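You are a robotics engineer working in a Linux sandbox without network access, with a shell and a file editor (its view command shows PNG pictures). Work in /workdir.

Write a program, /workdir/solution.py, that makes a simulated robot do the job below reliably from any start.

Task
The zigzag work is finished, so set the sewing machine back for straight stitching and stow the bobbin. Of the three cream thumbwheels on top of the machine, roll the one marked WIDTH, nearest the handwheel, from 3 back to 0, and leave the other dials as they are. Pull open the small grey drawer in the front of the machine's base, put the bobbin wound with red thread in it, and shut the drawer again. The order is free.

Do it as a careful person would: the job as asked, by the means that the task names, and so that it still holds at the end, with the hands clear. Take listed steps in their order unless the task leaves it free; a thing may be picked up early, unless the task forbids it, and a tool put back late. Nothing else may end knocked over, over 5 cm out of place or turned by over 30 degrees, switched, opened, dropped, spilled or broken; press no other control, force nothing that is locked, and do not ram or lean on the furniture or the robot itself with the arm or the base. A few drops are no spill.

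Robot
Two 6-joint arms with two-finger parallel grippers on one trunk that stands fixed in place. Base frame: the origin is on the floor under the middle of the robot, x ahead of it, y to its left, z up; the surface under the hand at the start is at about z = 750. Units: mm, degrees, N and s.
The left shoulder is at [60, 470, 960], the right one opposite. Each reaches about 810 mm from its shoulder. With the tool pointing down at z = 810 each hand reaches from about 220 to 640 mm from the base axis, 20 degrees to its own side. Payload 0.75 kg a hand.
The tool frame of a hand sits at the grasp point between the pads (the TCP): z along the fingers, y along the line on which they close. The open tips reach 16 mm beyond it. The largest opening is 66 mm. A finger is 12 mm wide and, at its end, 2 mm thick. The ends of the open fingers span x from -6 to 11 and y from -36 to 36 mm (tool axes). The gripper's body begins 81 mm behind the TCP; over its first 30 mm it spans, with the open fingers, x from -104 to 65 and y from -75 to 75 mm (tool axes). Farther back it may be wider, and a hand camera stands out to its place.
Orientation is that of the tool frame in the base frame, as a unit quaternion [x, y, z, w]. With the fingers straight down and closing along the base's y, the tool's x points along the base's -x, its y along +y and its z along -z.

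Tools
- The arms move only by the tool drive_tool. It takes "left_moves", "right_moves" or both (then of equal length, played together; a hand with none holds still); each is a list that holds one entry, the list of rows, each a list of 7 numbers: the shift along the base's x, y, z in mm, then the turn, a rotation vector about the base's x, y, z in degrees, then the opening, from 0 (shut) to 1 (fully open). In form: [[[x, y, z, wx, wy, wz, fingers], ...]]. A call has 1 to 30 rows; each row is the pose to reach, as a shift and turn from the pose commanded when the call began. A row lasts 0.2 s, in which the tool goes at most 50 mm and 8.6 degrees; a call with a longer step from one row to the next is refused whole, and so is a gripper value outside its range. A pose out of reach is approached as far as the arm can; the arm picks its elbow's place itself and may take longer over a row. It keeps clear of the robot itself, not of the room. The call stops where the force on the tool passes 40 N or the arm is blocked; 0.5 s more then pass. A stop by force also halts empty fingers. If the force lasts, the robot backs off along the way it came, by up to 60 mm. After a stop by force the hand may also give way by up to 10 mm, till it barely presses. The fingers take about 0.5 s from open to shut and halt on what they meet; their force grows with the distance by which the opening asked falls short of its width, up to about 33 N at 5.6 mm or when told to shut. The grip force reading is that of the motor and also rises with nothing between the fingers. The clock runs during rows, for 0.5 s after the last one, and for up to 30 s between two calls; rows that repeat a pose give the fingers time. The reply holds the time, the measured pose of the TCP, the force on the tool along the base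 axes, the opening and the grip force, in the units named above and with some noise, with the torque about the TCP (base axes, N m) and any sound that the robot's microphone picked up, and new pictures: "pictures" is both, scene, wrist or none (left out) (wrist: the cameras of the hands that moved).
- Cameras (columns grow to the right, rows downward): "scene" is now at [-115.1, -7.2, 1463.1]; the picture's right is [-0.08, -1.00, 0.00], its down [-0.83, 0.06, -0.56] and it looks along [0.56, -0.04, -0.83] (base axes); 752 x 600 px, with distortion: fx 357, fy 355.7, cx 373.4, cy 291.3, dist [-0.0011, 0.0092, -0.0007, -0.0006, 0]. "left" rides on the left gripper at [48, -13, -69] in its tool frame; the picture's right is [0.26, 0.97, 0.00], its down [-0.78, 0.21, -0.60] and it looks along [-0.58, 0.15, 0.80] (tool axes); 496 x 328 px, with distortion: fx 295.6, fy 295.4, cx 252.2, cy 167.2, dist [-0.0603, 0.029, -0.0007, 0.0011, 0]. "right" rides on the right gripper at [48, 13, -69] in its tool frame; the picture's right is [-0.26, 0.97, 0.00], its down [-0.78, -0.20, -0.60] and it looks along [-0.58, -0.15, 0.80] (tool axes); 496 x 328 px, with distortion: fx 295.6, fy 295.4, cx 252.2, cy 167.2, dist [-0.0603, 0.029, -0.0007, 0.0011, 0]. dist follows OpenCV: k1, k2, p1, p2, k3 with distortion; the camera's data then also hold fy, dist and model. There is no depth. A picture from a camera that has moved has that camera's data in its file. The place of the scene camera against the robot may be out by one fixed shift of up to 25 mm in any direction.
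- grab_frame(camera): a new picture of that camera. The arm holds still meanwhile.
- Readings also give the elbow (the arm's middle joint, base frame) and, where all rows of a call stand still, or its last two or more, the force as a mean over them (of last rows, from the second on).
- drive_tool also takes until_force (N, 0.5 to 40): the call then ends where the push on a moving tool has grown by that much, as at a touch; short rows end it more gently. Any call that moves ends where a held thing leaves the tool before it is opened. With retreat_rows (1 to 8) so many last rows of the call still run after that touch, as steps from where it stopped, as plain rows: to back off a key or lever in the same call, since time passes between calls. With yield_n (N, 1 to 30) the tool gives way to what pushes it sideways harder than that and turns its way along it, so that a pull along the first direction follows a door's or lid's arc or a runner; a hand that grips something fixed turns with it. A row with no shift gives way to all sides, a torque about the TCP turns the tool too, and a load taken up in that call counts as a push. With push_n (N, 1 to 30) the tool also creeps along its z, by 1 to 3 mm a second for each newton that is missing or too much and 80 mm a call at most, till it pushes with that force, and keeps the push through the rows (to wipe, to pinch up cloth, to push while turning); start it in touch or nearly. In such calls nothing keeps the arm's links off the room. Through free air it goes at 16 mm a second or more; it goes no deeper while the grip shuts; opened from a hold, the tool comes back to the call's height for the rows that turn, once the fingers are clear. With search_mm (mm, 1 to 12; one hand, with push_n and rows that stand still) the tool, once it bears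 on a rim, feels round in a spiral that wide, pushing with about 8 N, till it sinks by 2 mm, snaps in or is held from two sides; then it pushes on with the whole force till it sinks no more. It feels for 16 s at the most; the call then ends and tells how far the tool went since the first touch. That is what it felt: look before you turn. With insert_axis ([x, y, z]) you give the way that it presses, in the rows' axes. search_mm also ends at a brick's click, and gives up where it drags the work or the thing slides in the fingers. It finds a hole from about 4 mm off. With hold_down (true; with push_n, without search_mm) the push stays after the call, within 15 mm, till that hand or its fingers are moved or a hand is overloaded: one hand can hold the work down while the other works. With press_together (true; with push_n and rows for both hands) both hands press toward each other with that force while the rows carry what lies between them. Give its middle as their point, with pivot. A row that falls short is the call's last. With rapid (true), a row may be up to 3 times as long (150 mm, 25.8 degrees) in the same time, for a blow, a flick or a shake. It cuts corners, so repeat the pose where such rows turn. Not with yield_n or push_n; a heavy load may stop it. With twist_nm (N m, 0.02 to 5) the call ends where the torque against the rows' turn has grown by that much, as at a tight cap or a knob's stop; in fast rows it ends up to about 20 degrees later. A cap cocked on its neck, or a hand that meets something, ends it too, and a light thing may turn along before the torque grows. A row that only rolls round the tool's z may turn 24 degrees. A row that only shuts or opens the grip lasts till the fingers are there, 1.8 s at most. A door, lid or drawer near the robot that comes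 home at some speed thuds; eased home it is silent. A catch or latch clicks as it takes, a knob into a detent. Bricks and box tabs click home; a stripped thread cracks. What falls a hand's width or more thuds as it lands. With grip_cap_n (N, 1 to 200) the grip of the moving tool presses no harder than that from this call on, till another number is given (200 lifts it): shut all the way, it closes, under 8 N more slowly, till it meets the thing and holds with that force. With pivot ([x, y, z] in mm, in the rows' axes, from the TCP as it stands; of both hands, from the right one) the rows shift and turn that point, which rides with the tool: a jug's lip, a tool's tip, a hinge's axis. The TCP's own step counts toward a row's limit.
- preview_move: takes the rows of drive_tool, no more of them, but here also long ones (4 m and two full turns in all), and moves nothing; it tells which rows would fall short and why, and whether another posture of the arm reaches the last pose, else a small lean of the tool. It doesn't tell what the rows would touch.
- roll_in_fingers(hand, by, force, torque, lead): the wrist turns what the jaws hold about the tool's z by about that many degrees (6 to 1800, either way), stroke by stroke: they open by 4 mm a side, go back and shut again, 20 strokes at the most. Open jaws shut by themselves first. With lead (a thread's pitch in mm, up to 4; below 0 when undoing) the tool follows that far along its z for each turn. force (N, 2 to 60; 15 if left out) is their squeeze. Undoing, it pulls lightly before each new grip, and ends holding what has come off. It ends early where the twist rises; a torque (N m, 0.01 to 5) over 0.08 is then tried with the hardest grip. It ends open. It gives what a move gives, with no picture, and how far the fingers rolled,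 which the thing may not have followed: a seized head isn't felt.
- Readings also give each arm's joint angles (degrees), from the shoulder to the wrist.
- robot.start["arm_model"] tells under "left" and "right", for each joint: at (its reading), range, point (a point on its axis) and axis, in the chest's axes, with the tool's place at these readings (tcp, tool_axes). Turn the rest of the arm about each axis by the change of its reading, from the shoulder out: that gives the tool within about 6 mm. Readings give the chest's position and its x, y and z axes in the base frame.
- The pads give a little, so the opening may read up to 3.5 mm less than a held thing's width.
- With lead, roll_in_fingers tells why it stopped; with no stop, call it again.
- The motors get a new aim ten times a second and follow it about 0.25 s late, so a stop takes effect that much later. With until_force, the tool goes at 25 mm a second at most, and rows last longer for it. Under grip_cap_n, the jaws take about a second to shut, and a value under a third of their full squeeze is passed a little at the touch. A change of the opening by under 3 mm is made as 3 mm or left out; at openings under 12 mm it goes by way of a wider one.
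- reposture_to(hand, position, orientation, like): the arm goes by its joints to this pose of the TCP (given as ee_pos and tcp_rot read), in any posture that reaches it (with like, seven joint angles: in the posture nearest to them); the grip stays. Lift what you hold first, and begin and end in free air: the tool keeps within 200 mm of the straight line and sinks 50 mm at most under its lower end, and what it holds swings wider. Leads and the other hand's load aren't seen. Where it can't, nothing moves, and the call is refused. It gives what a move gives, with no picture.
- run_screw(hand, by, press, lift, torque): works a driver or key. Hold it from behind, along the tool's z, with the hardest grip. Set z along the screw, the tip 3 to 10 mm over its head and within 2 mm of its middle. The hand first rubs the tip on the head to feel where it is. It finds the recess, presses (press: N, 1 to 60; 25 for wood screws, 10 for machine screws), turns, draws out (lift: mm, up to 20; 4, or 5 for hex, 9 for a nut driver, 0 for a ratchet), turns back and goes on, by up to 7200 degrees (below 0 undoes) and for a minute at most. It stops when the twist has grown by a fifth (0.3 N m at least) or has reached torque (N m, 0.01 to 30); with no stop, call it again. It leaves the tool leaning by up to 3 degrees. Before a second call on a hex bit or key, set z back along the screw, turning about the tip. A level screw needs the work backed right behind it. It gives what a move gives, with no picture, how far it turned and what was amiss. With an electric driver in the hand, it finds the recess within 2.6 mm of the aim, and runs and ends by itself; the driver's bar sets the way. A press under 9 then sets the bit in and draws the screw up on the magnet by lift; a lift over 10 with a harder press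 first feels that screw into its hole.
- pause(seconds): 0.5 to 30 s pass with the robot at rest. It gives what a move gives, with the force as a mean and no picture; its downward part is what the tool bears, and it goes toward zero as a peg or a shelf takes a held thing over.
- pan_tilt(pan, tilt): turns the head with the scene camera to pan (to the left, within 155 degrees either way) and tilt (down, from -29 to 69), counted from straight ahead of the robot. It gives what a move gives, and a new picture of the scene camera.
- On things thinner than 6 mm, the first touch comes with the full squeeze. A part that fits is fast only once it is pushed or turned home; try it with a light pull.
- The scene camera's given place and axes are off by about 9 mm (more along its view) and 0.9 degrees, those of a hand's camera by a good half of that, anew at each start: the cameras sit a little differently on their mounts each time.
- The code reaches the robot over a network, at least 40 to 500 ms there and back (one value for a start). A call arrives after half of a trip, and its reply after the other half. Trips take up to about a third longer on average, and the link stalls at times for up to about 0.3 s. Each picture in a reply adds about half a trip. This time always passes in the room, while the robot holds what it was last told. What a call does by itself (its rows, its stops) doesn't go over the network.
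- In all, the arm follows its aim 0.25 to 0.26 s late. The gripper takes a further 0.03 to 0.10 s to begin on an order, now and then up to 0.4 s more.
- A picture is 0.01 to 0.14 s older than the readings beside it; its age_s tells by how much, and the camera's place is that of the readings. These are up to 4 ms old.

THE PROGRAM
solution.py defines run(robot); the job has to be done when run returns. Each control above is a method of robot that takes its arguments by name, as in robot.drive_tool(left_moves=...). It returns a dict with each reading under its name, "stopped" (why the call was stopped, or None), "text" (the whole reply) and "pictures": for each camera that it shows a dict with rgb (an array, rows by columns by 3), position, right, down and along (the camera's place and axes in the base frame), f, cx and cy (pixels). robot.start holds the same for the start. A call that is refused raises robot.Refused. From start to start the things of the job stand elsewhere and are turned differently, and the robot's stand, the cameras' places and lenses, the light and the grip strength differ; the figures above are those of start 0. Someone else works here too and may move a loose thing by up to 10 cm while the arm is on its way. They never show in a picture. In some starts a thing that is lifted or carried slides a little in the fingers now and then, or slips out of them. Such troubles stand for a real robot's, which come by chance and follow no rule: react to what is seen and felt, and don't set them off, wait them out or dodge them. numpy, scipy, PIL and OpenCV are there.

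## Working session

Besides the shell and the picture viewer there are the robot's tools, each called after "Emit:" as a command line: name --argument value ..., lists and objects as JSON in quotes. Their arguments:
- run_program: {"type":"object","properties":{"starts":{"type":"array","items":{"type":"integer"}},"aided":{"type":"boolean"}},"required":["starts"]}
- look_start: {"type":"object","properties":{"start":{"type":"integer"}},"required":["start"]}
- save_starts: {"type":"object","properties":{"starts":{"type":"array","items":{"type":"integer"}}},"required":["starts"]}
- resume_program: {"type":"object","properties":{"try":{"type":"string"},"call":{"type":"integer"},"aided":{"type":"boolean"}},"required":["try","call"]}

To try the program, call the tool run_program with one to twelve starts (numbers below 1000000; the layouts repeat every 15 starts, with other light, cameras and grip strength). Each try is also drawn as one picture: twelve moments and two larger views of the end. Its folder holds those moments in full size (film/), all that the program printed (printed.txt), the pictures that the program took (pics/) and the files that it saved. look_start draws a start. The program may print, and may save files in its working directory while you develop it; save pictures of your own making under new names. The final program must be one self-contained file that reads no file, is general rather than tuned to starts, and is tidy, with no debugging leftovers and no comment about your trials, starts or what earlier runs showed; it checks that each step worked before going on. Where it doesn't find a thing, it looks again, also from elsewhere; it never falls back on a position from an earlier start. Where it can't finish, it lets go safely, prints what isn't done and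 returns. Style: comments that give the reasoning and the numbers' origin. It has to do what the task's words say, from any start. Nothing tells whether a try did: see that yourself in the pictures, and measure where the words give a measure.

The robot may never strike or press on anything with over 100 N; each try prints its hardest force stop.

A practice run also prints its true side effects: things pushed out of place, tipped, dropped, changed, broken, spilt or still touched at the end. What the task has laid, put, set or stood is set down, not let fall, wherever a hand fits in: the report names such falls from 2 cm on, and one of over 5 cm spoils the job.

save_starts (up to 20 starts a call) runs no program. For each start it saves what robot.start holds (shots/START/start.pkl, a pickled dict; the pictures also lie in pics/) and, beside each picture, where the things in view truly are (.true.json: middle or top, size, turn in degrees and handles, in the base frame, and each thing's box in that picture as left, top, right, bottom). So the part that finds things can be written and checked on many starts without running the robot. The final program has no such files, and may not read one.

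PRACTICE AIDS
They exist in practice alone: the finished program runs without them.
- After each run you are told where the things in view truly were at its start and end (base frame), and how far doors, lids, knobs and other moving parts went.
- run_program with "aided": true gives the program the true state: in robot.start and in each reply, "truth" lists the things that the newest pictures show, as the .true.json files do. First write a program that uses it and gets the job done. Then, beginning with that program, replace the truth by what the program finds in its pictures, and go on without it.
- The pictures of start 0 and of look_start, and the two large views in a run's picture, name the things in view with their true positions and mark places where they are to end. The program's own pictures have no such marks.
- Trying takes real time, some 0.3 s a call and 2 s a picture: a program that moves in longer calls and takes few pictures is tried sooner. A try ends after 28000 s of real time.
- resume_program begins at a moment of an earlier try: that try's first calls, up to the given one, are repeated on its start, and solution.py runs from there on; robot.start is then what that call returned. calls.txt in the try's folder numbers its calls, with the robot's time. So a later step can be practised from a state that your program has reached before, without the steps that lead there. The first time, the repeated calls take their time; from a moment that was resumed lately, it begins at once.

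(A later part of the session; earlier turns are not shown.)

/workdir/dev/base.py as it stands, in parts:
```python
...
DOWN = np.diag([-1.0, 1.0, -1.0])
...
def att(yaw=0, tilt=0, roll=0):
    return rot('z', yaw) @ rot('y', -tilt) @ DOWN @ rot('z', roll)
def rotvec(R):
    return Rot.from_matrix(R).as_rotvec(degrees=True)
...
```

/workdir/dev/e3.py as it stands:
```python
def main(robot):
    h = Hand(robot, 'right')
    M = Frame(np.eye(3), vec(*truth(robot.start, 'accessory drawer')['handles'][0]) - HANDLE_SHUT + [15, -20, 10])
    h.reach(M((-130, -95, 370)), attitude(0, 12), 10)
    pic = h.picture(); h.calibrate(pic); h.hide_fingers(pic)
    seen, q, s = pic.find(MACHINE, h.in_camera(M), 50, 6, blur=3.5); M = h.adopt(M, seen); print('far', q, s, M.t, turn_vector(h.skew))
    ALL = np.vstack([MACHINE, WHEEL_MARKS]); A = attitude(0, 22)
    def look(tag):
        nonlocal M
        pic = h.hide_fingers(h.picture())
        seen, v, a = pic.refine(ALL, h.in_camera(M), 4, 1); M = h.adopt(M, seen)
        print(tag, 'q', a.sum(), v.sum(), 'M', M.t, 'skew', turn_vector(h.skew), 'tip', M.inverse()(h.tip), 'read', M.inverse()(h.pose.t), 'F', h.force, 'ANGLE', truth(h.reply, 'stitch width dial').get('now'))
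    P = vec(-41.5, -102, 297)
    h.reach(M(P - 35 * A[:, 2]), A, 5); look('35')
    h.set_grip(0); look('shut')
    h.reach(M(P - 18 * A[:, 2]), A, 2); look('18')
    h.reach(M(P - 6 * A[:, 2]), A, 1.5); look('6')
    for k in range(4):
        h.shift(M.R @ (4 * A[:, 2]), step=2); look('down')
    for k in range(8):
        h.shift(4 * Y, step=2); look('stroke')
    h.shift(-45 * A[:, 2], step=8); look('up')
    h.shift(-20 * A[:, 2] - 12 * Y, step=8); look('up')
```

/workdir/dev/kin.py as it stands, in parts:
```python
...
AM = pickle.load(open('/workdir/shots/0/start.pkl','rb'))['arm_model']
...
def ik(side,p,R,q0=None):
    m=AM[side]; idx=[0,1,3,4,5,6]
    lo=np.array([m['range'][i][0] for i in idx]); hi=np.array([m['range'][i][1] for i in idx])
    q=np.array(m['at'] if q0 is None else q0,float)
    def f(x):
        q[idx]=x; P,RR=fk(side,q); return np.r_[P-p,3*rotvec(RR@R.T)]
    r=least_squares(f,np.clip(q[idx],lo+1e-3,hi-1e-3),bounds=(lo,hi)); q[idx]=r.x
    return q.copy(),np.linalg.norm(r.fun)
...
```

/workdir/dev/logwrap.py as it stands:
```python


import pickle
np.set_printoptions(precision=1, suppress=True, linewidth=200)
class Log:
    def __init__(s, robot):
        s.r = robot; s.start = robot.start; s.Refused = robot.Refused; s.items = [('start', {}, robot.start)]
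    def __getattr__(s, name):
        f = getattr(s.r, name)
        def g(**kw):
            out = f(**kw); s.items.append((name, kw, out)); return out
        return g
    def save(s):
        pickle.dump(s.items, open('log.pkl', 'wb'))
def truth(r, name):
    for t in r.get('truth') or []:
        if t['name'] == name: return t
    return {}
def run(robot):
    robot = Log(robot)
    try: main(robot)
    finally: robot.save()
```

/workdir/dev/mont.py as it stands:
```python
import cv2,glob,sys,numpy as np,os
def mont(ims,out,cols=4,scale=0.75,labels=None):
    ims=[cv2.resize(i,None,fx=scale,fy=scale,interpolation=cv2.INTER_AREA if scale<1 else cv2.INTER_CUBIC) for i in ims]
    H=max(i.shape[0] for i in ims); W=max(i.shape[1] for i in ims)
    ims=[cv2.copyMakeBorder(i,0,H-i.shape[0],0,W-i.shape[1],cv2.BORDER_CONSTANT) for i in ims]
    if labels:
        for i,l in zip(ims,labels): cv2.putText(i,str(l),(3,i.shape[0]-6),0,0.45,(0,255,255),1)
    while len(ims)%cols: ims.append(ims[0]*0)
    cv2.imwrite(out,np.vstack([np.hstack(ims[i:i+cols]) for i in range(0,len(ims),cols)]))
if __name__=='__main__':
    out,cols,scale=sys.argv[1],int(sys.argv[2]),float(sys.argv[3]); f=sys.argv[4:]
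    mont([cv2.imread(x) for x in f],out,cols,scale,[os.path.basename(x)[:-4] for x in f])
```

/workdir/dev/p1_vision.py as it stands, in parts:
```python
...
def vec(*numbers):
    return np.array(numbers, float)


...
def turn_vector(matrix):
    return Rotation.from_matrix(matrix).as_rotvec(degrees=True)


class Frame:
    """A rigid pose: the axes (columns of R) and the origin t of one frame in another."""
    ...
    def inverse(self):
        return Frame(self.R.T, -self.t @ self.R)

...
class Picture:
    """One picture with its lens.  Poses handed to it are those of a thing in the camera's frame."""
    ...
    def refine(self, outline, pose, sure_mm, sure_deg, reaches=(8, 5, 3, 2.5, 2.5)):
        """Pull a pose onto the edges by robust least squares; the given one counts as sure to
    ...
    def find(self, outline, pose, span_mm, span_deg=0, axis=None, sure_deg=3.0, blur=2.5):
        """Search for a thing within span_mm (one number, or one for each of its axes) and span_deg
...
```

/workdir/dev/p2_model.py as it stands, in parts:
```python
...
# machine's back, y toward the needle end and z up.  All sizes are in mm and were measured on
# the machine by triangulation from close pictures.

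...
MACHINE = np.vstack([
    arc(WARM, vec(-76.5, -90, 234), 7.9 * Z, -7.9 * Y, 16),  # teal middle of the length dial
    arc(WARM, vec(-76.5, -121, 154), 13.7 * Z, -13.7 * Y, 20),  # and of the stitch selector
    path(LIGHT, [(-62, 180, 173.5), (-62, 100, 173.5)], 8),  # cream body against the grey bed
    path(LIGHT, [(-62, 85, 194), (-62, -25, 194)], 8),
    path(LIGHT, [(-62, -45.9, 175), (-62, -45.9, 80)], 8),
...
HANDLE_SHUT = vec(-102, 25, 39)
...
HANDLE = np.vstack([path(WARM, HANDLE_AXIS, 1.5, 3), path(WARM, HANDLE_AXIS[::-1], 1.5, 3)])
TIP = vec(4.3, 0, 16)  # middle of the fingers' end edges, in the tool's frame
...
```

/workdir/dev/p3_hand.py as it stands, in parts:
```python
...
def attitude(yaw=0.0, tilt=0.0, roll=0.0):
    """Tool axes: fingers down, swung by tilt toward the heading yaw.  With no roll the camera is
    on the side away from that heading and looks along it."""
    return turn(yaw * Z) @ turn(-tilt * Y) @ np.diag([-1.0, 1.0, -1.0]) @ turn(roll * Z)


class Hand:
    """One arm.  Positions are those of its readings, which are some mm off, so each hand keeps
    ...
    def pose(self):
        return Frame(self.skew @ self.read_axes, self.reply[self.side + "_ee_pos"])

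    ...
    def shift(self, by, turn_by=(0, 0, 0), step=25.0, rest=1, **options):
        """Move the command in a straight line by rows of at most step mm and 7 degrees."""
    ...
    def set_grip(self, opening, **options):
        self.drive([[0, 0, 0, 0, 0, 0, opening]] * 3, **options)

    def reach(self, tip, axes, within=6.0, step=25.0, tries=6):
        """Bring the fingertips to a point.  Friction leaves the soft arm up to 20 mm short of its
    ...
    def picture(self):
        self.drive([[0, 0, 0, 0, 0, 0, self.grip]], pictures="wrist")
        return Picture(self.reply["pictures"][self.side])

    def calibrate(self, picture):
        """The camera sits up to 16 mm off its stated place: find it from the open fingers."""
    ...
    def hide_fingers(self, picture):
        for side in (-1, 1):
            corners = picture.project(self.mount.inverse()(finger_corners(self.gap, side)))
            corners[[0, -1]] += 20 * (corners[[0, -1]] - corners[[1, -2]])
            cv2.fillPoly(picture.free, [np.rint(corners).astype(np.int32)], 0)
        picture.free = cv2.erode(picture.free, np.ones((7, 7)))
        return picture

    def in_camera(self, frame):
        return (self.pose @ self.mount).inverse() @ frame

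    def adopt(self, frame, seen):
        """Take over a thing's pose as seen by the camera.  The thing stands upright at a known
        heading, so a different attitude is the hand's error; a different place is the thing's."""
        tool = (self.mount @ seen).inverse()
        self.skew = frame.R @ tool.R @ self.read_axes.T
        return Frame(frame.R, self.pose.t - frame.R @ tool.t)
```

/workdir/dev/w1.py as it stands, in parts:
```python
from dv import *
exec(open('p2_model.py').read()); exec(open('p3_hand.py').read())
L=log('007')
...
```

View /workdir/start0/pics/000_scene.png

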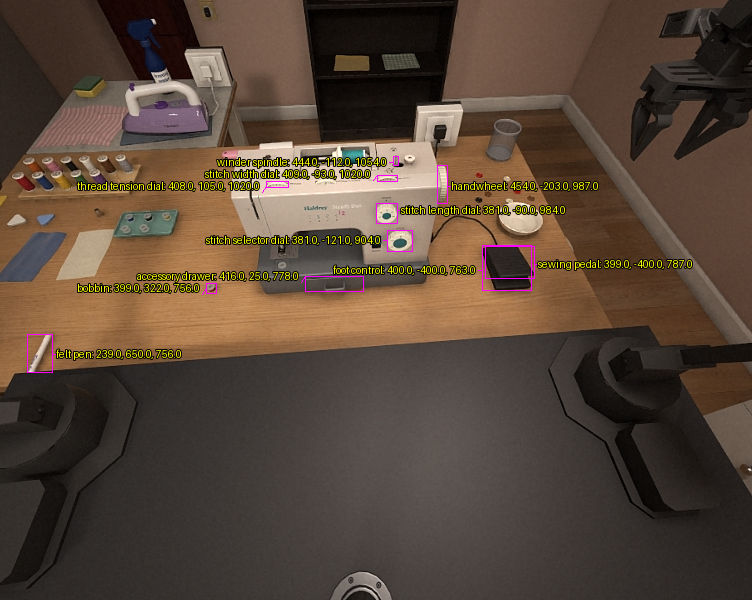

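```bash
cd /workdir/dev && cat > t1.py <<'EOF'
from dv import *
exec(open('p2_model.py').read())
ims=[]
for s in range(55):
    S=pickle.load(open(f'../shots/{s}/start.pkl','rb')); T={t['name']:t for t in json.load(open(f'../shots/{s}/pics/000_scene.true.json'))['things']}
    pic=Picture(S['pictures']['scene']); t0=time.time()
    guess=Frame(np.eye(3),(500,0,750))
    seen,q,v=pic.find(MACHINE,pic.camera.inverse()@guess,(150,300,0),20,axis=Z,sure_deg=1.5,blur=2.0)
    M=pic.camera@seen
    tr=vec(*T['accessory drawer']['handles'][0])-HANDLE_SHUT if 'accessory drawer' in T else None
    print(s,'q %.2f v %.2f'%(q,v),M.t,turn_vector(M.R),None if tr is None else M.t-tr,'%.1fs'%(time.time()-t0), T.get('bobbin',{}).get('box'))
EOF
python3 t1.py
```

```text
0 q 0.97 v 1.00 [458.9  23.  745.9] [ 0.5 -0.4  0.7] [ 8.9 23.  -4.1] 0.6s [206, 283, 216, 293]
1 q 0.93 v 1.00 [507.6   7.3 752. ] [-0.3 -1.5  0.4] [7.6 7.3 2. ] 0.5s [312, 349, 320, 358]
2 q 0.94 v 1.00 [489.   12.6 748.3] [ 0.8 -0.5  0.1] [-11.   12.6  -1.7] 0.5s [266, 323, 275, 331]
3 q 0.96 v 1.00 [444.6   6.2 744.9] [ 0.2 -0.7  0.3] [-5.4  6.2 -5.1] 0.5s [220, 378, 230, 388]
4 q 0.91 v 1.00 [520.8  23.1 740.7] [ 0.6 -1.4  0.9] [20.8 23.1 -9.3] 0.5s [239, 312, 248, 320]
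5 q 0.94 v 1.00 [507.1  22.1 740.7] [ 0.4 -1.   0.6] [ 7.1 22.1 -9.3] 0.4s [264, 329, 272, 337]
6 q 0.96 v 1.00 [510.9  -6.5 732.9] [ 0.6 -0.3 -0.2] [ 10.9  -6.5 -17.1] 0.6s [247, 349, 257, 359]
7 q 0.92 v 1.00 [448.    3.6 736.6] [ 0.6 -0.4  0.5] [ -2.    3.6 -13.4] 0.3s [211, 341, 220, 349]
8 q 0.93 v 1.00 [498.8 -84.5 734.8] [ 0.7 -1.   0.3] [ -1.2  15.5 -15.2] 0.5s [308, 336, 316, 344]
9 q 0.93 v 1.00 [523.8   9.2 747.7] [ 0.5 -1.7 -0.3] [23.8  9.2 -2.3] 0.3s [246, 252, 254, 259]
10 q 0.93 v 1.00 [504.2   3.7 736.4] [ 0.5 -0.3  1. ] [  4.2   3.7 -13.6] 0.3s [322, 241, 329, 249]
11 q 0.95 v 1.00 [502.7 -11.3 730.6] [-1.  -1.   0.1] [  2.7 -11.3 -19.4] 0.3s [259, 303, 266, 310]
12 q 0.94 v 1.00 [444.6  27.3 732.3] [-0.3  0.1  1.9] [ -5.4  27.3 -17.7] 0.5s [215, 364, 225, 374]
13 q 0.93 v 1.00 [501.2  11.1 739.4] [ 0.2 -0.7  1.4] [  1.2  11.1 -10.6] 0.3s [322, 274, 328, 281]
14 q 0.94 v 1.00 [439.9  52.6 733. ] [ 0.7 -0.3  0.6] [-10.1   2.6 -17. ] 0.6s [320, 346, 329, 355]
15 q 0.96 v 1.00 [463.7   7.5 738.1] [ 0.4 -0.8  0.9] [ 13.7   7.5 -11.9] 0.4s [276, 350, 283, 358]
16 q 0.96 v 1.00 [497.8  -1.6 761.5] [ 1.2 -1.4  1.6] [-2.2 -1.6 11.5] 0.3s [277, 357, 285, 364]
17 q 0.95 v 1.00 [502.1  -9.4 738.3] [ 0.2 -1.1  1.1] [  2.1  -9.4 -11.7] 0.5s [213, 310, 223, 319]
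18 q 0.94 v 1.00 [454.4  -1.7 738.5] [-0.2 -0.7  0.2] [  4.4  -1.7 -11.5] 0.6s [213, 353, 224, 364]
19 q 0.95 v 1.00 [516.7 -12.8 736.1] [-0.1 -1.7  0.2] [ 16.7 -12.8 -13.9] 0.3s [264, 325, 271, 332]
20 q 0.96 v 1.00 [493.  -21.5 729. ] [-0.7  0.2 -0. ] [ -7.  -21.5 -21. ] 0.5s [311, 305, 319, 314]
21 q 0.92 v 1.00 [492.9  -9.3 730.7] [ 0.5 -0.3 -0.7] [ -7.1  -9.3 -19.3] 0.4s [263, 334, 271, 342]
22 q 0.95 v 1.00 [472.6 -10.2 734.4] [-0.3 -0.9  0.5] [ 22.6 -10.2 -15.6] 0.5s [207, 296, 216, 305]
23 q 0.93 v 1.00 [483.9 -83.9 719.2] [ 1.1 -0.1  1.4] [-16.1  16.1 -30.8] 0.4s [229, 356, 238, 364]
24 q 0.96 v 1.00 [498.    4.6 740.8] [ 0.2 -1.1  0.9] [-2.   4.6 -9.2] 0.3s [282, 363, 290, 370]
25 q 0.96 v 1.00 [515.3 -17.9 713. ] [-0.3 -0.1  0.4] [ 15.3 -17.9 -37. ] 0.7s [256, 362, 266, 372]
26 q 0.96 v 1.00 [528.   -0.3 737.9] [ 0.4 -1.5  0.4] [ 28.   -0.3 -12.1] 0.6s [264, 346, 273, 356]
27 q 0.97 v 1.00 [462.5  -7.  741.5] [-0.  -1.2  0.6] [12.5 -7.  -8.5] 0.6s [231, 289, 242, 299]
28 q 0.96 v 1.00 [503.3  14.4 732. ] [ 0.6 -0.3  0.7] [  3.3  14.4 -18. ] 0.4s [312, 356, 320, 365]
29 q 0.96 v 1.00 [453.1  45.  735.1] [ 0.1 -0.6 -0.1] [  3.1  -5.  -14.9] 0.5s [257, 355, 265, 364]
30 q 0.94 v 1.00 [452.9  20.5 741.3] [ 0.7 -0.6  0.8] [ 2.9 20.5 -8.7] 0.5s [238, 275, 247, 283]
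31 q 0.96 v 1.00 [510.2   4.8 718.2] [ 0.  -0.9  0.5] [ 10.2   4.8 -31.8] 0.6s [230, 322, 240, 330]
32 q 0.96 v 1.00 [505.8   0.5 745. ] [ 0.6 -0.7  0.4] [ 5.8  0.5 -5. ] 0.4s [276, 311, 284, 318]
33 q 0.93 v 1.00 [429.3   3.2 746.8] [-0.5 -0.8  0.7] [-20.7   3.2  -3.2] 0.7s [265, 304, 275, 314]
34 q 0.95 v 1.00 [501.5  -5.6 748.7] [ 0.  -0.9 -0.1] [ 1.5 -5.6 -1.3] 0.3s [281, 343, 288, 350]
35 q 0.93 v 1.00 [510.6   6.2 739. ] [ 0.3 -0.5  1.1] [ 10.6   6.2 -11. ] 0.4s [285, 305, 292, 312]
36 q 0.93 v 1.00 [516.5 -11.  755. ] [ 0.  -1.5  0.4] [ 16.5 -11.    5. ] 0.4s [266, 305, 274, 312]
37 q 0.95 v 1.00 [442.2  20.9 733.1] [ 0.4 -0.2  1.2] [ -7.8  20.9 -16.9] 0.5s [193, 376, 204, 386]
38 q 0.93 v 1.00 [484.  -89.1 745.2] [ 1.3 -0.4  0.9] [-16.   10.9  -4.8] 0.3s [284, 356, 291, 364]
39 q 0.96 v 1.00 [511.7 -14.4 732.6] [-1.3 -0.9  0.2] [ 11.7 -14.4 -17.4] 0.7s [286, 306, 295, 315]
40 q 0.95 v 1.00 [503.   13.5 737.2] [ 0.7 -0.5  1.2] [  3.   13.5 -12.8] 0.5s [200, 368, 211, 378]
41 q 0.96 v 1.00 [495.9 -25.7 720.3] [-0.2 -0.2 -0.7] [ -4.1 -25.7 -29.7] 0.6s [298, 374, 307, 384]
42 q 0.94 v 1.00 [451.9  -7.1 744.9] [ 0.2 -0.5  1.2] [ 1.9 -7.1 -5.1] 0.4s [299, 257, 308, 265]
43 q 0.94 v 1.00 [514.8  22.3 746.2] [ 0.5 -1.5  1.2] [14.8 22.3 -3.8] 0.5s [324, 269, 332, 277]
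44 q 0.93 v 1.00 [439.8  71.5 719.5] [0.9 0.1 0.9] [-10.2  21.5 -30.5] 0.5s [224, 280, 233, 289]
45 q 0.95 v 1.00 [462.2   7.6 713.9] [ 0.3 -0.3  0.3] [ 12.2   7.6 -36.1] 0.6s [204, 376, 214, 386]
46 q 0.91 v 1.00 [514.7   1.8 739.9] [ 1.  -0.8  0.4] [ 14.7   1.8 -10.1] 0.6s [226, 357, 237, 367]
47 q 0.93 v 1.00 [513.4   5.8 743.6] [-0.3 -0.5  0.9] [13.4  5.8 -6.4] 0.5s [300, 261, 308, 269]
48 q 0.96 v 1.00 [468.    0.7 735.1] [ 0.1 -0.9  0.1] [ 18.    0.7 -14.9] 0.5s [310, 288, 319, 296]
49 q 0.96 v 1.00 [499.8  -6.5 749.2] [-0.6 -0.5  1.3] [-0.2 -6.5 -0.8] 0.4s [333, 299, 340, 305]
50 q 0.96 v 1.00 [526.4  10.3 732.7] [-0.2 -1.3  1.1] [ 26.4  10.3 -17.3] 0.4s [327, 327, 334, 335]
51 q 0.93 v 1.00 [496.9  17.9 738.8] [ 0.4 -0.9  0.6] [ -3.1  17.9 -11.2] 0.5s [227, 318, 237, 327]
52 q 0.96 v 1.00 [473.7  10.5 732.6] [ 0.4 -0.8  0.6] [ 23.7  10.5 -17.4] 0.5s [295, 328, 303, 337]
53 q 0.92 v 1.00 [512.1 -97.7 738.9] [ 0.2 -1.   1.4] [ 12.1   2.3 -11.1] 0.4s [290, 373, 297, 381]
54 q 0.96 v 1.00 [503.5  -4.7 729.1] [-0.4 -0.6  0.8] [  3.5  -4.7 -20.9] 0.6s [255, 358, 264, 367]
```

```bash
cd /workdir/dev && cat > t2.py <<'EOF'
from dv import *
ims=[];lab=[]
for s in range(48):
    T={t['name']:t for t in json.load(open(f'../shots/{s}/pics/000_scene.true.json'))['things']}
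    im=cv2.imread(f'../shots/{s}/pics/000_scene.png'); b=T['bobbin']['box']; u,v=(b[0]+b[2])//2,(b[1]+b[3])//2
    ims.append(cv2.resize(im[v-12:v+12,u-12:u+12],None,fx=6,fy=6,interpolation=cv2.INTER_NEAREST)); lab.append(s)
mont(ims,'../v/a.png',8,1,lab)
ims=[];lab=[]
for s in range(55):
    T={t['name']:t for t in json.load(open(f'../shots/{s}/pics/000_left.true.json'))['things']}
    if 'bobbin' not in T or 'box' not in T['bobbin']: continue
    im=cv2.imread(f'../shots/{s}/pics/000_left.png'); b=T['bobbin']['box']; u,v=(b[0]+b[2])//2,(b[1]+b[3])//2
    im=cv2.copyMakeBorder(im,20,20,20,20,0)
    ims.append(cv2.resize(im[v:v+40,u:u+40],None,fx=4,fy=4,interpolation=cv2.INTER_NEAREST)); lab.append(s)
print(lab)
mont(ims,'../v/b.png',8,1,lab)
EOF
python3 t2.py; ls ../runs ../runs/003*/pics | head -80
```

```text
[0, 1, 2, 3, 4, 5, 6, 7, 8, 9, 10, 11, 12, 13, 14, 15, 16, 17, 18, 19, 20, 21, 22, 23, 24, 25, 26, 27, 28, 29, 30, 31, 32, 33, 34, 35, 36, 37, 38, 39, 41, 42, 43, 44, 45, 46, 47, 48, 49, 51, 52, 53, 54]
../runs:
002_start0
003_start0
006_start0
007_start0

../runs/003_start0/pics:
000_left.json
000_left.png
000_right.json
000_right.png
000_scene.json
000_scene.png
001_right.json
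001_right.png
002_right.json
002_right.png
003_right.json
003_right.png
005_right.json
005_right.png
006_right.json
006_right.png
007_right.json
007_right.png
008_right.json
008_right.png
010_right.json
010_right.png
011_right.json
011_right.png
012_right.json
012_right.png
013_right.json
013_right.png
015_right.json
015_right.png
016_right.json
016_right.png
017_right.json
017_right.png
018_right.json
018_right.png
020_right.json
020_right.png
021_right.json
021_right.png
022_right.json
022_right.png
025_left.json
025_left.png
027_left.json
027_left.png
028_left.json
028_left.png
029_left.json
029_left.png
031_left.json
031_left.png
032_left.json
032_left.png
033_left.json
033_left.png
034_left.json
034_left.png
036_left.json
036_left.png
037_left.json
037_left.png
038_left.json
038_left.png
039_left.json
039_left.png
041_left.json
041_left.png
042_left.json
042_left.png
043_left.json
043_left.png
045_left.json
```

View /workdir/v/a.png

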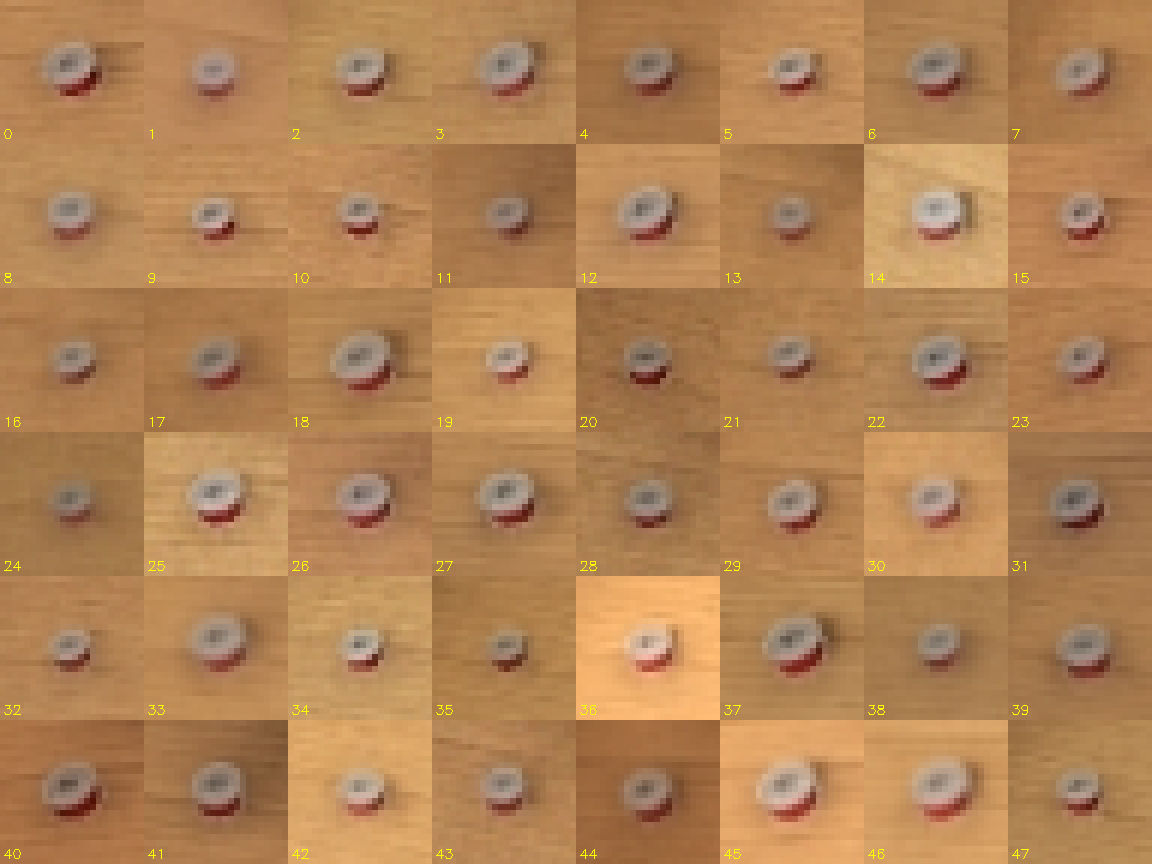

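View /workdir/v/b.png

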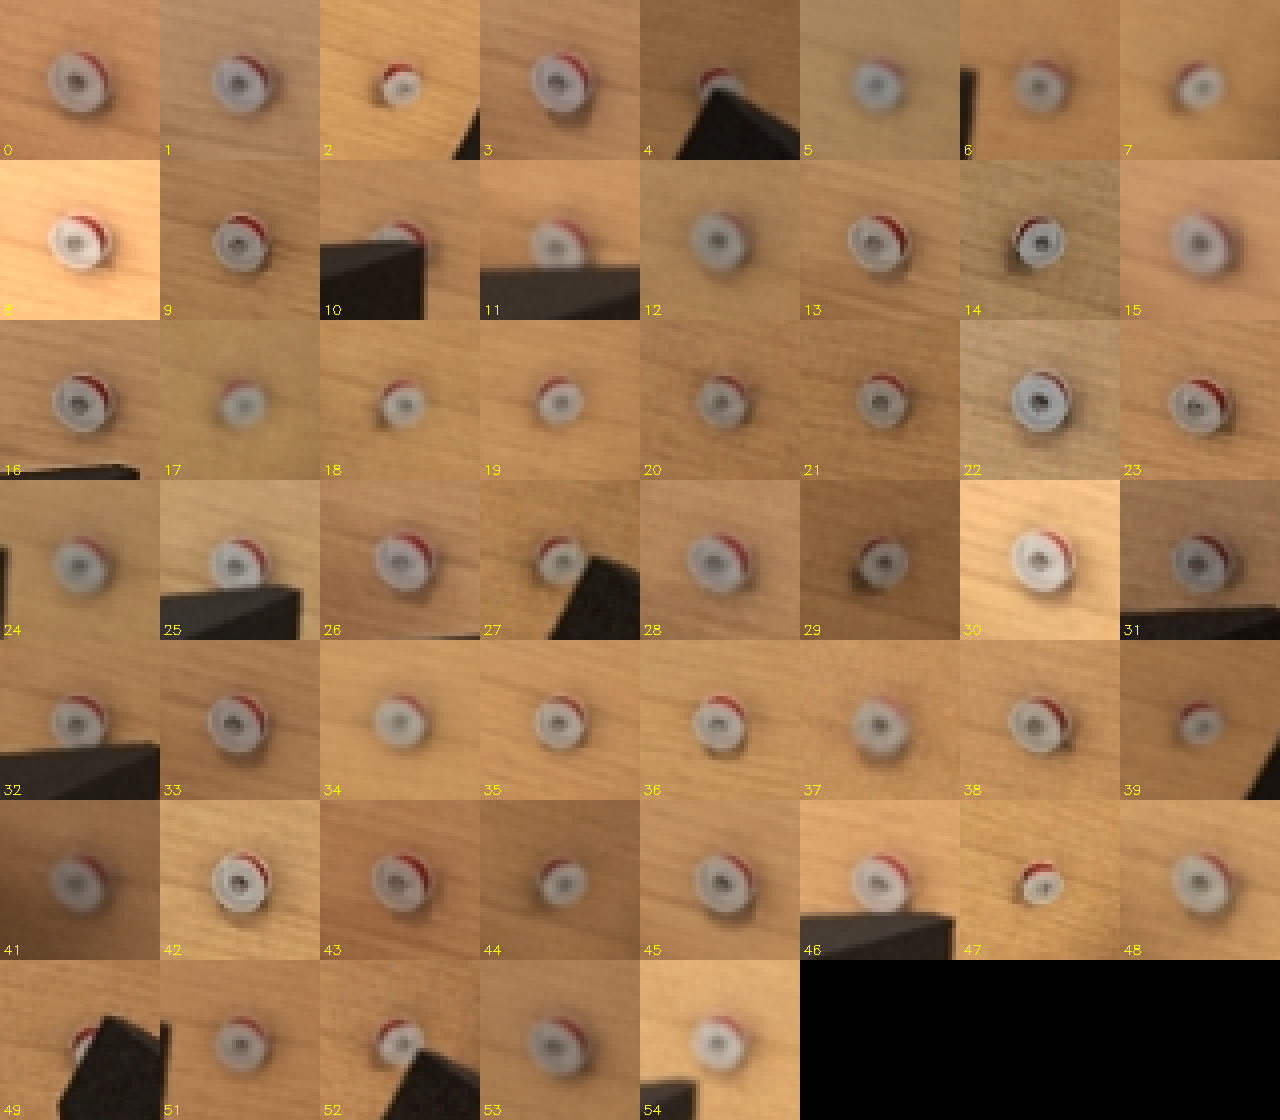

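```bash
cd /workdir/dev && ls ../runs/003*/pics/*.png | xargs -n1 basename | tr '\n' ' '; python3 mont.py ../v/a.png 4 0.7 $(ls ../runs/003*/pics/0[2-6]*_left.png | tail -24); cat e2.py
```

```text
000_left.png 000_right.png 000_scene.png 001_right.png 002_right.png 003_right.png 005_right.png 006_right.png 007_right.png 008_right.png 010_right.png 011_right.png 012_right.png 013_right.png 015_right.png 016_right.png 017_right.png 018_right.png 020_right.png 021_right.png 022_right.png 025_left.png 027_left.png 028_left.png 029_left.png 031_left.png 032_left.png 033_left.png 034_left.png 036_left.png 037_left.png 038_left.png 039_left.png 041_left.png 042_left.png 043_left.png 045_left.png 046_left.png 048_left.png 049_left.png 050_left.png def run(robot):
    robot = Log(robot)
    np.set_printoptions(suppress=True, linewidth=200)
    try:
        L, Rr = CArm(robot, 'left'), CArm(robot, 'right')
        def go(a, p, yaw, tilt, roll=0, pic='wrist'):
            R = att(yaw, tilt, roll)
            kw = dict(pictures=pic) if pic else {}
            a.goto(p, R, grip=1, **kw); a.show(str((yaw, tilt, roll)))
        for p, y, t, r in RIGHT: go(Rr, p, y, t, r)
        go(Rr, [300, -470, 1160], 0, 0, pic=None)
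        for p, y, t, r in LEFT: go(L, p, y, t, r)
    finally:
        robot.save()
RIGHT = [([280, -330, 1120], 40, 10, 0), ([280, -250, 1050], 30, 25, 0), ([270, -200, 980], 20, 30, 0), ([280, -150, 920], 15, 30, 0),
         ([290, -100, 900], 0, 30, 0), ([290, -100, 960], 0, 35, 0), ([290, -100, 1020], 0, 30, 0), ([300, -100, 1080], 0, 15, 0), ([310, -100, 1140], 0, 5, 0),
         ([345, -110, 1130], 0, 3, 0), ([370, -100, 1100], 0, 10, 0), ([370, -150, 1090], 20, 15, 0), ([375, -95, 1075], 0, 25, 0), ([370, -40, 1085], -10, 25, 0),
         ([330, -20, 1100], 0, 20, 0), ([280, -20, 1120], 0, 15, 0), ([250, -100, 1150], 0, 0, 0), ([250, -200, 1150], 20, 0, 0)]
LEFT = [([280, 330, 1120], -40, 10, 0), ([280, 280, 1020], -35, 20, 0), ([280, 250, 920], -35, 20, 0), ([290, 200, 870], -25, 25, 0),
        ([290, 120, 860], -10, 28, 0), ([295, 25, 860], 0, 28, 0), ([310, 25, 830], 0, 32, 0), ([290, -30, 870], 10, 28, 0), ([270, 25, 910], 0, 20, 0),
        ([260, 25, 970], 0, 20, 0), ([270, 100, 1020], 0, 20, 0), ([280, 100, 1100], 0, 15, 0), ([350, 100, 1120], 0, 10, 0), ([250, 100, 1120], 0, 0, 0),
        ([250, 200, 1050], 0, 0, 90), ([260, 200, 980], 0, 15, 180), ([290, 25, 900], 0, 30, 180), ([320, 25, 850], 0, 30, 180), ([335, 25, 825], 0, 30, 180), ([280, 25, 900], 0, 20, 180)]
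```

View /workdir/v/a.png

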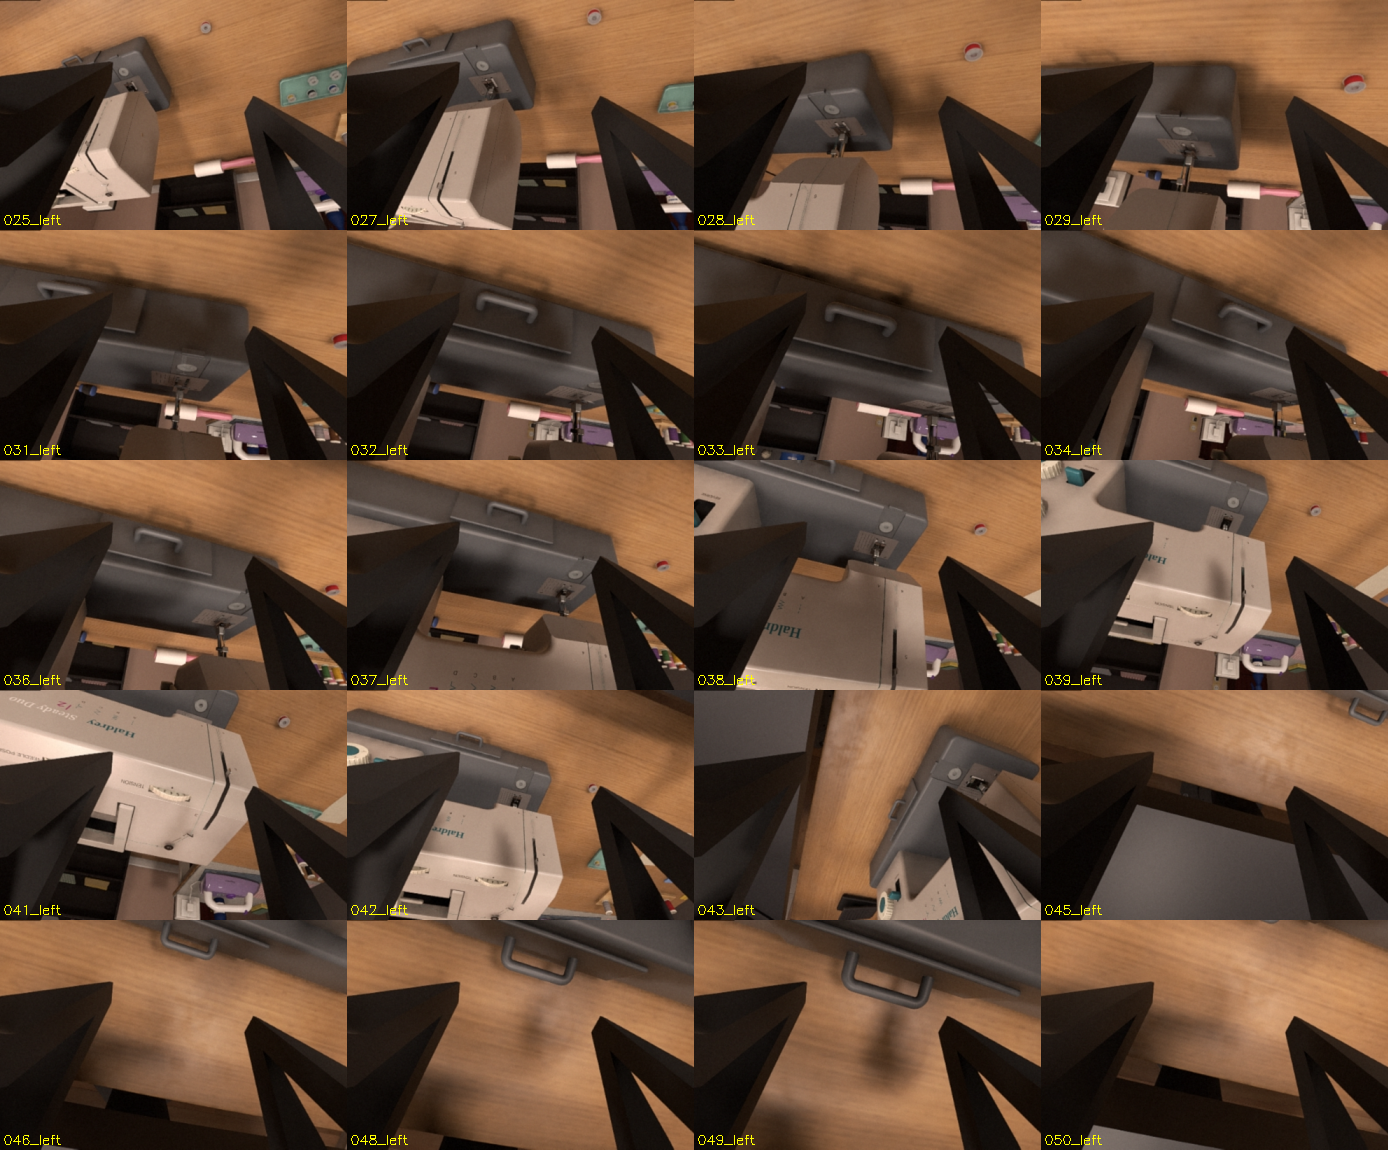

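```bash
cd /workdir/dev && cat > t3.py <<'EOF'
from kin import *
np.set_printoptions(precision=0,suppress=True,linewidth=200)
print(AM['left']['range'], AM['right']['range'])
for s in range(55):
    S=pickle.load(open(f'../shots/{s}/start.pkl','rb'))
    for side in ('left','right'):
        p=np.array(S[side+'_ee_pos'])
        if abs(abs(p[1])-470)>5 or abs(p[0]-300)>5: print(s,side,p,rotvec(Rot.from_quat(S[side+'_tcp_rot']).as_matrix()@DOWN.T),S[side+'_joint angles'],S[side+'_opening'])
for side,hs in (('left',[(348,25),(263,25),(398,25),(398,-75),(375,-50),(348,75),(263,75)]),('right',[(398,-75),(313,-75)])):
  for h in hs:
    for yaw,tilt,roll in [(0,15,180),(0,5,180)]:
        R=att(yaw,tilt,roll); p=np.array([*h,789]); sg=1 if side=='left' else -1
        for q7 in (120,-120):
            q,e=ik(side,p,R,[-50*sg,40,0,70,0,60,q7])
            if e<1: print('drawer',side,h,yaw,tilt,roll,q,e)
EOF
python3 t3.py
```

```text
[[-175.0, 175.0], [-104.0, 70.0], [0.0, 0.0], [2.0, 178.0], [-175.0, 175.0], [-105.0, 126.0], [-175.0, 175.0]] [[-175.0, 175.0], [-104.0, 70.0], [0.0, 0.0], [2.0, 178.0], [-175.0, 175.0], [-105.0, 126.0], [-175.0, 175.0]]
2 left [ 255.  139. 1203.] [ 1.  0. -0.] [59.5, 15.9, 0.0, 39.4, 0.0, 125.5, 59.4] 66.0
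4 left [ 252.  144. 1204.] [1. 0. 0.] [59.5, 14.5, 0.0, 41.5, 0.0, 124.7, 59.4] 66.0
7 left [ 252.  144. 1204.] [0. 0. 0.] [59.5, 14.3, 0.0, 41.7, 0.0, 124.5, 59.5] 66.1
8 right [ 251. -145. 1204.] [-0.  0.  0.] [59.5, 13.9, 0.0, 42.2, 0.1, 124.4, 59.4] 66.0
14 left [ 297.  194. 1204.] [ 1.  0. -0.] [49.4, 10.3, 0.0, 47.7, 0.0, 122.7, 49.2] 66.0
17 left [ 303.  185. 1204.] [0. 0. 0.] [49.5, 13.2, 0.0, 43.4, 0.0, 124.0, 49.5] 66.0
18 left [ 253.  143. 1204.] [1. 0. 0.] [59.4, 14.7, 0.0, 41.2, 0.0, 124.9, 59.4] 65.9
19 left [ 303.  185. 1204.] [0. 0. 0.] [49.6, 13.3, 0.0, 43.3, 0.0, 124.1, 49.5] 65.9
23 right [ 279. -218. 1205.] [-0.  0.  0.] [49.0, 2.8, 0.0, 57.7, 0.0, 119.9, 48.9] 66.0
27 left [ 255.  140. 1204.] [1. 0. 0.] [59.5, 15.8, 0.0, 39.5, 0.0, 125.4, 59.4] 65.9
29 left [ 296.  194. 1204.] [ 0.  0. -0.] [49.4, 10.0, 0.0, 48.1, 0.0, 122.6, 49.2] 66.0
38 right [ 295. -197. 1205.] [-0.  0.  0.] [49.2, 9.1, 0.0, 49.2, 0.2, 122.1, 49.2] 66.1
39 left [ 255.  140. 1204.] [0. 0. 0.] [59.5, 15.9, 0.0, 39.2, 0.0, 125.5, 59.5] 66.0
44 left [ 256.  138. 1203.] [ 1.  0. -0.] [59.5, 16.4, 0.0, 38.6, 0.0, 125.6, 59.4] 66.0
47 left [ 256.  138. 1203.] [ 0.  0. -0.] [59.5, 16.3, 0.0, 38.8, 0.0, 125.5, 59.4] 66.0
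49 left [ 250.  148. 1204.] [1. 0. 0.] [59.5, 13.1, 0.0, 43.5, 0.0, 124.0, 59.4] 66.0
50 left [ 254.  140. 1204.] [0. 0. 0.] [59.5, 15.8, 0.0, 39.4, 0.1, 125.4, 59.5] 66.0
52 left [ 255.  139. 1204.] [0. 0. 0.] [59.5, 16.0, 0.0, 39.0, 0.0, 125.5, 59.5] 66.1
53 right [ 296. -195. 1204.] [-0.  0.  0.] [49.3, 9.8, 0.0, 48.3, 0.1, 122.5, 49.3] 65.9
drawer left (348, 25) 0 15 180 [ 62.  43.   0.  79. 163. -52.  72.] 6.592104947004629e-13
drawer left (348, 25) 0 15 180 [  62.   43.    0.   79.  -17.   53. -108.] 6.552037054842507e-12
drawer left (348, 25) 0 5 180 [  59.   45.    0.   72.   -5.   60. -119.] 3.925847565952952e-11
drawer left (263, 25) 0 15 180 [ 71.  38.   0.  89. 161. -50.  83.] 2.9593484387479103e-13
drawer left (263, 25) 0 15 180 [ 71.  38.   0.  89. -19.  50. -97.] 2.881351190389025e-13
drawer left (263, 25) 0 5 180 [  67.   39.    0.   85.   -6.   54. -109.] 4.2580022036253694e-13
drawer left (398, 25) 0 15 180 [  57.   48.    0.   69.  -15.   56. -115.] 5.225558597346095e-13
drawer left (398, 25) 0 5 180 [  54.   51.    0.   61.   -5.   65. -124.] 4.2101593317222217e-13
drawer left (375, -50) 0 15 180 [ 63.  61.   0.  43. 166. -70.  67.] 3.9153918644706436e-13
drawer left (375, -50) 0 15 180 [  63.   61.    0.   43.  -14.   70. -113.] 8.99598506195678e-11
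drawer left (375, -50) 0 5 180 [  60.   68.    0.   27.   -4.   82. -119.] 5.248640803577077e-12
drawer left (348, 75) 0 15 180 [ 59.  36.   0.  92. 162. -45.  71.] 5.262565201981021e-13
drawer left (348, 75) 0 15 180 [  59.   36.    0.   92.  -18.   45. -109.] 9.058207393754295e-13
drawer left (348, 75) 0 5 180 [  56.   38.    0.   87.   -5.   53. -121.] 2.185609493990655e-13
drawer left (263, 75) 0 15 180 [ 69.  31.   0. 103. 159. -43.  84.] 2.5243154294013853e-13
drawer left (263, 75) 0 15 180 [ 69.  31.   0. 103. -21.  43. -96.] 1.4267246666022831e-11
drawer left (263, 75) 0 5 180 [  65.   32.    0.   99.   -6.   47. -111.] 9.793254260854734e-13
drawer right (398, -75) 0 15 180 [  54.   40.    0.   84.  -16.   48. -116.] 1.347225321518107e-13
drawer right (398, -75) 0 5 180 [  51.   43.    0.   77.   -5.   57. -127.] 4.182563801997702e-13
drawer right (313, -75) 0 15 180 [ 63.  34.   0.  97. 161. -44.  76.] 2.5616332935780405e-13
drawer right (313, -75) 0 15 180 [  63.   34.    0.   97.  -19.   44. -104.] 2.48358419198313e-13
drawer right (313, -75) 0 5 180 [  59.   35.    0.   92.   -6.   50. -117.] 2.7196314028903086e-13
```

```bash
cd /workdir/dev && cat > e4.py <<'EOF'
def main(robot):
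    pic = Picture(robot.start['pictures']['scene'])
    seen, q, v = pic.find(MACHINE, pic.camera.inverse() @ Frame(np.eye(3), (500, 0, 750)), (150, 300, 0), 20, axis=Z, sure_deg=1.5, blur=2.0)
    M = pic.camera @ seen; M = Frame(np.eye(3), (*M.t[:2], 750)); print('M', M.t)
    h = Hand(robot, 'left')
    h.calibrate(Picture(robot.start['pictures']['left']))
    H = Frame(M.R, M(HANDLE_SHUT))
    def say(tag):
        print(tag, 'tcp-H', H.inverse()(h.pose.t), 'H', H.t, 'skew', turn_vector(h.skew), 'F', h.force, 'gap', h.gap, h.reply['left_finger_force'], 'NOW', truth(h.reply, 'accessory drawer').get('now'), truth(h.reply, 'accessory drawer').get('handles'), h.reply['stopped'] or '', [l for l in h.reply['text'].split('\n') if 'sound' in l.lower() or 'micro' in l.lower()])
    def look(tag, span=0, adopt=True):
        nonlocal H
        pic = h.hide_fingers(h.picture())
        if span: seen, q, s = pic.find(HANDLE, h.in_camera(H), span, 6, blur=2.5, sure_deg=2)
        else:
            seen, v, a = pic.refine(HANDLE, h.in_camera(H), 4, 1); q, s = a.sum() / max(1, v.sum()), v.mean()
        if adopt: H = h.adopt(H, seen)
        print('q %.2f s %.2f' % (q, s), end=' '); say(tag)
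    def go(p, A, within):
        h.reach(H(p) + A @ TIP, A, within)
    go((-110, 170, 220), attitude(0, 10, 90), 20)
    go((-70, 0, 110), attitude(0, 40, 180), 12); look('far', 50)
    go((-40, 0, 50), attitude(0, 30, 180), 5); look('mid', 12)
    A = attitude(0, 15, 180)
    go((-15, 0, 25), A, 3); look('near')
    go((-5, 0, 5), A, 2); look('nearer')
    go((0.5, 0, 0), A, 1.5); look('at')
    h.set_grip(0); look('shut', adopt=False)
    for k in range(10):
        h.shift((-9, 0, 0), step=4); look('pull', adopt=False)
    H = Frame(H.R, h.pose.t)
    h.set_grip(1); look('open', 12)
    h.shift((0, 0, 50)); look('up', adopt=False)
    for p, a in [((0, 0, 70), (0, 30, 180)), ((40, 0, 70), (0, 20, 180)), ((45, 0, 20), (0, 10, 180)), ((30, 40, 90), (-20, 25, 180)), ((20, -40, 90), (10, 30, 180)), ((0, 0, 130), (0, 30, 180)), ((-15, 0, 40), (0, 15, 180))]:
        go(p, attitude(*a), 6); look('view', adopt=False)
    look('again', 12)
    go((-5, 0, 5), A, 2); look('nearer')
    go((0.5, 0, 0), A, 1.5); look('at')
    h.set_grip(0); look('shut', adopt=False)
    for k in range(13):
        h.shift((9, 0, 0), step=3); look('push', adopt=False)
        if h.force[0] < -35: break
    print(h.reply['text'])
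    h.shift((-12, 0, 0), step=3); look('relax', adopt=False)
    h.set_grip(1); h.shift((-25, 0, 40)); look('away', adopt=False)
EOF
cat p1_vision.py p2_model.py p3_hand.py logwrap.py e4.py > ../solution.py
```

```text
(no output)
```

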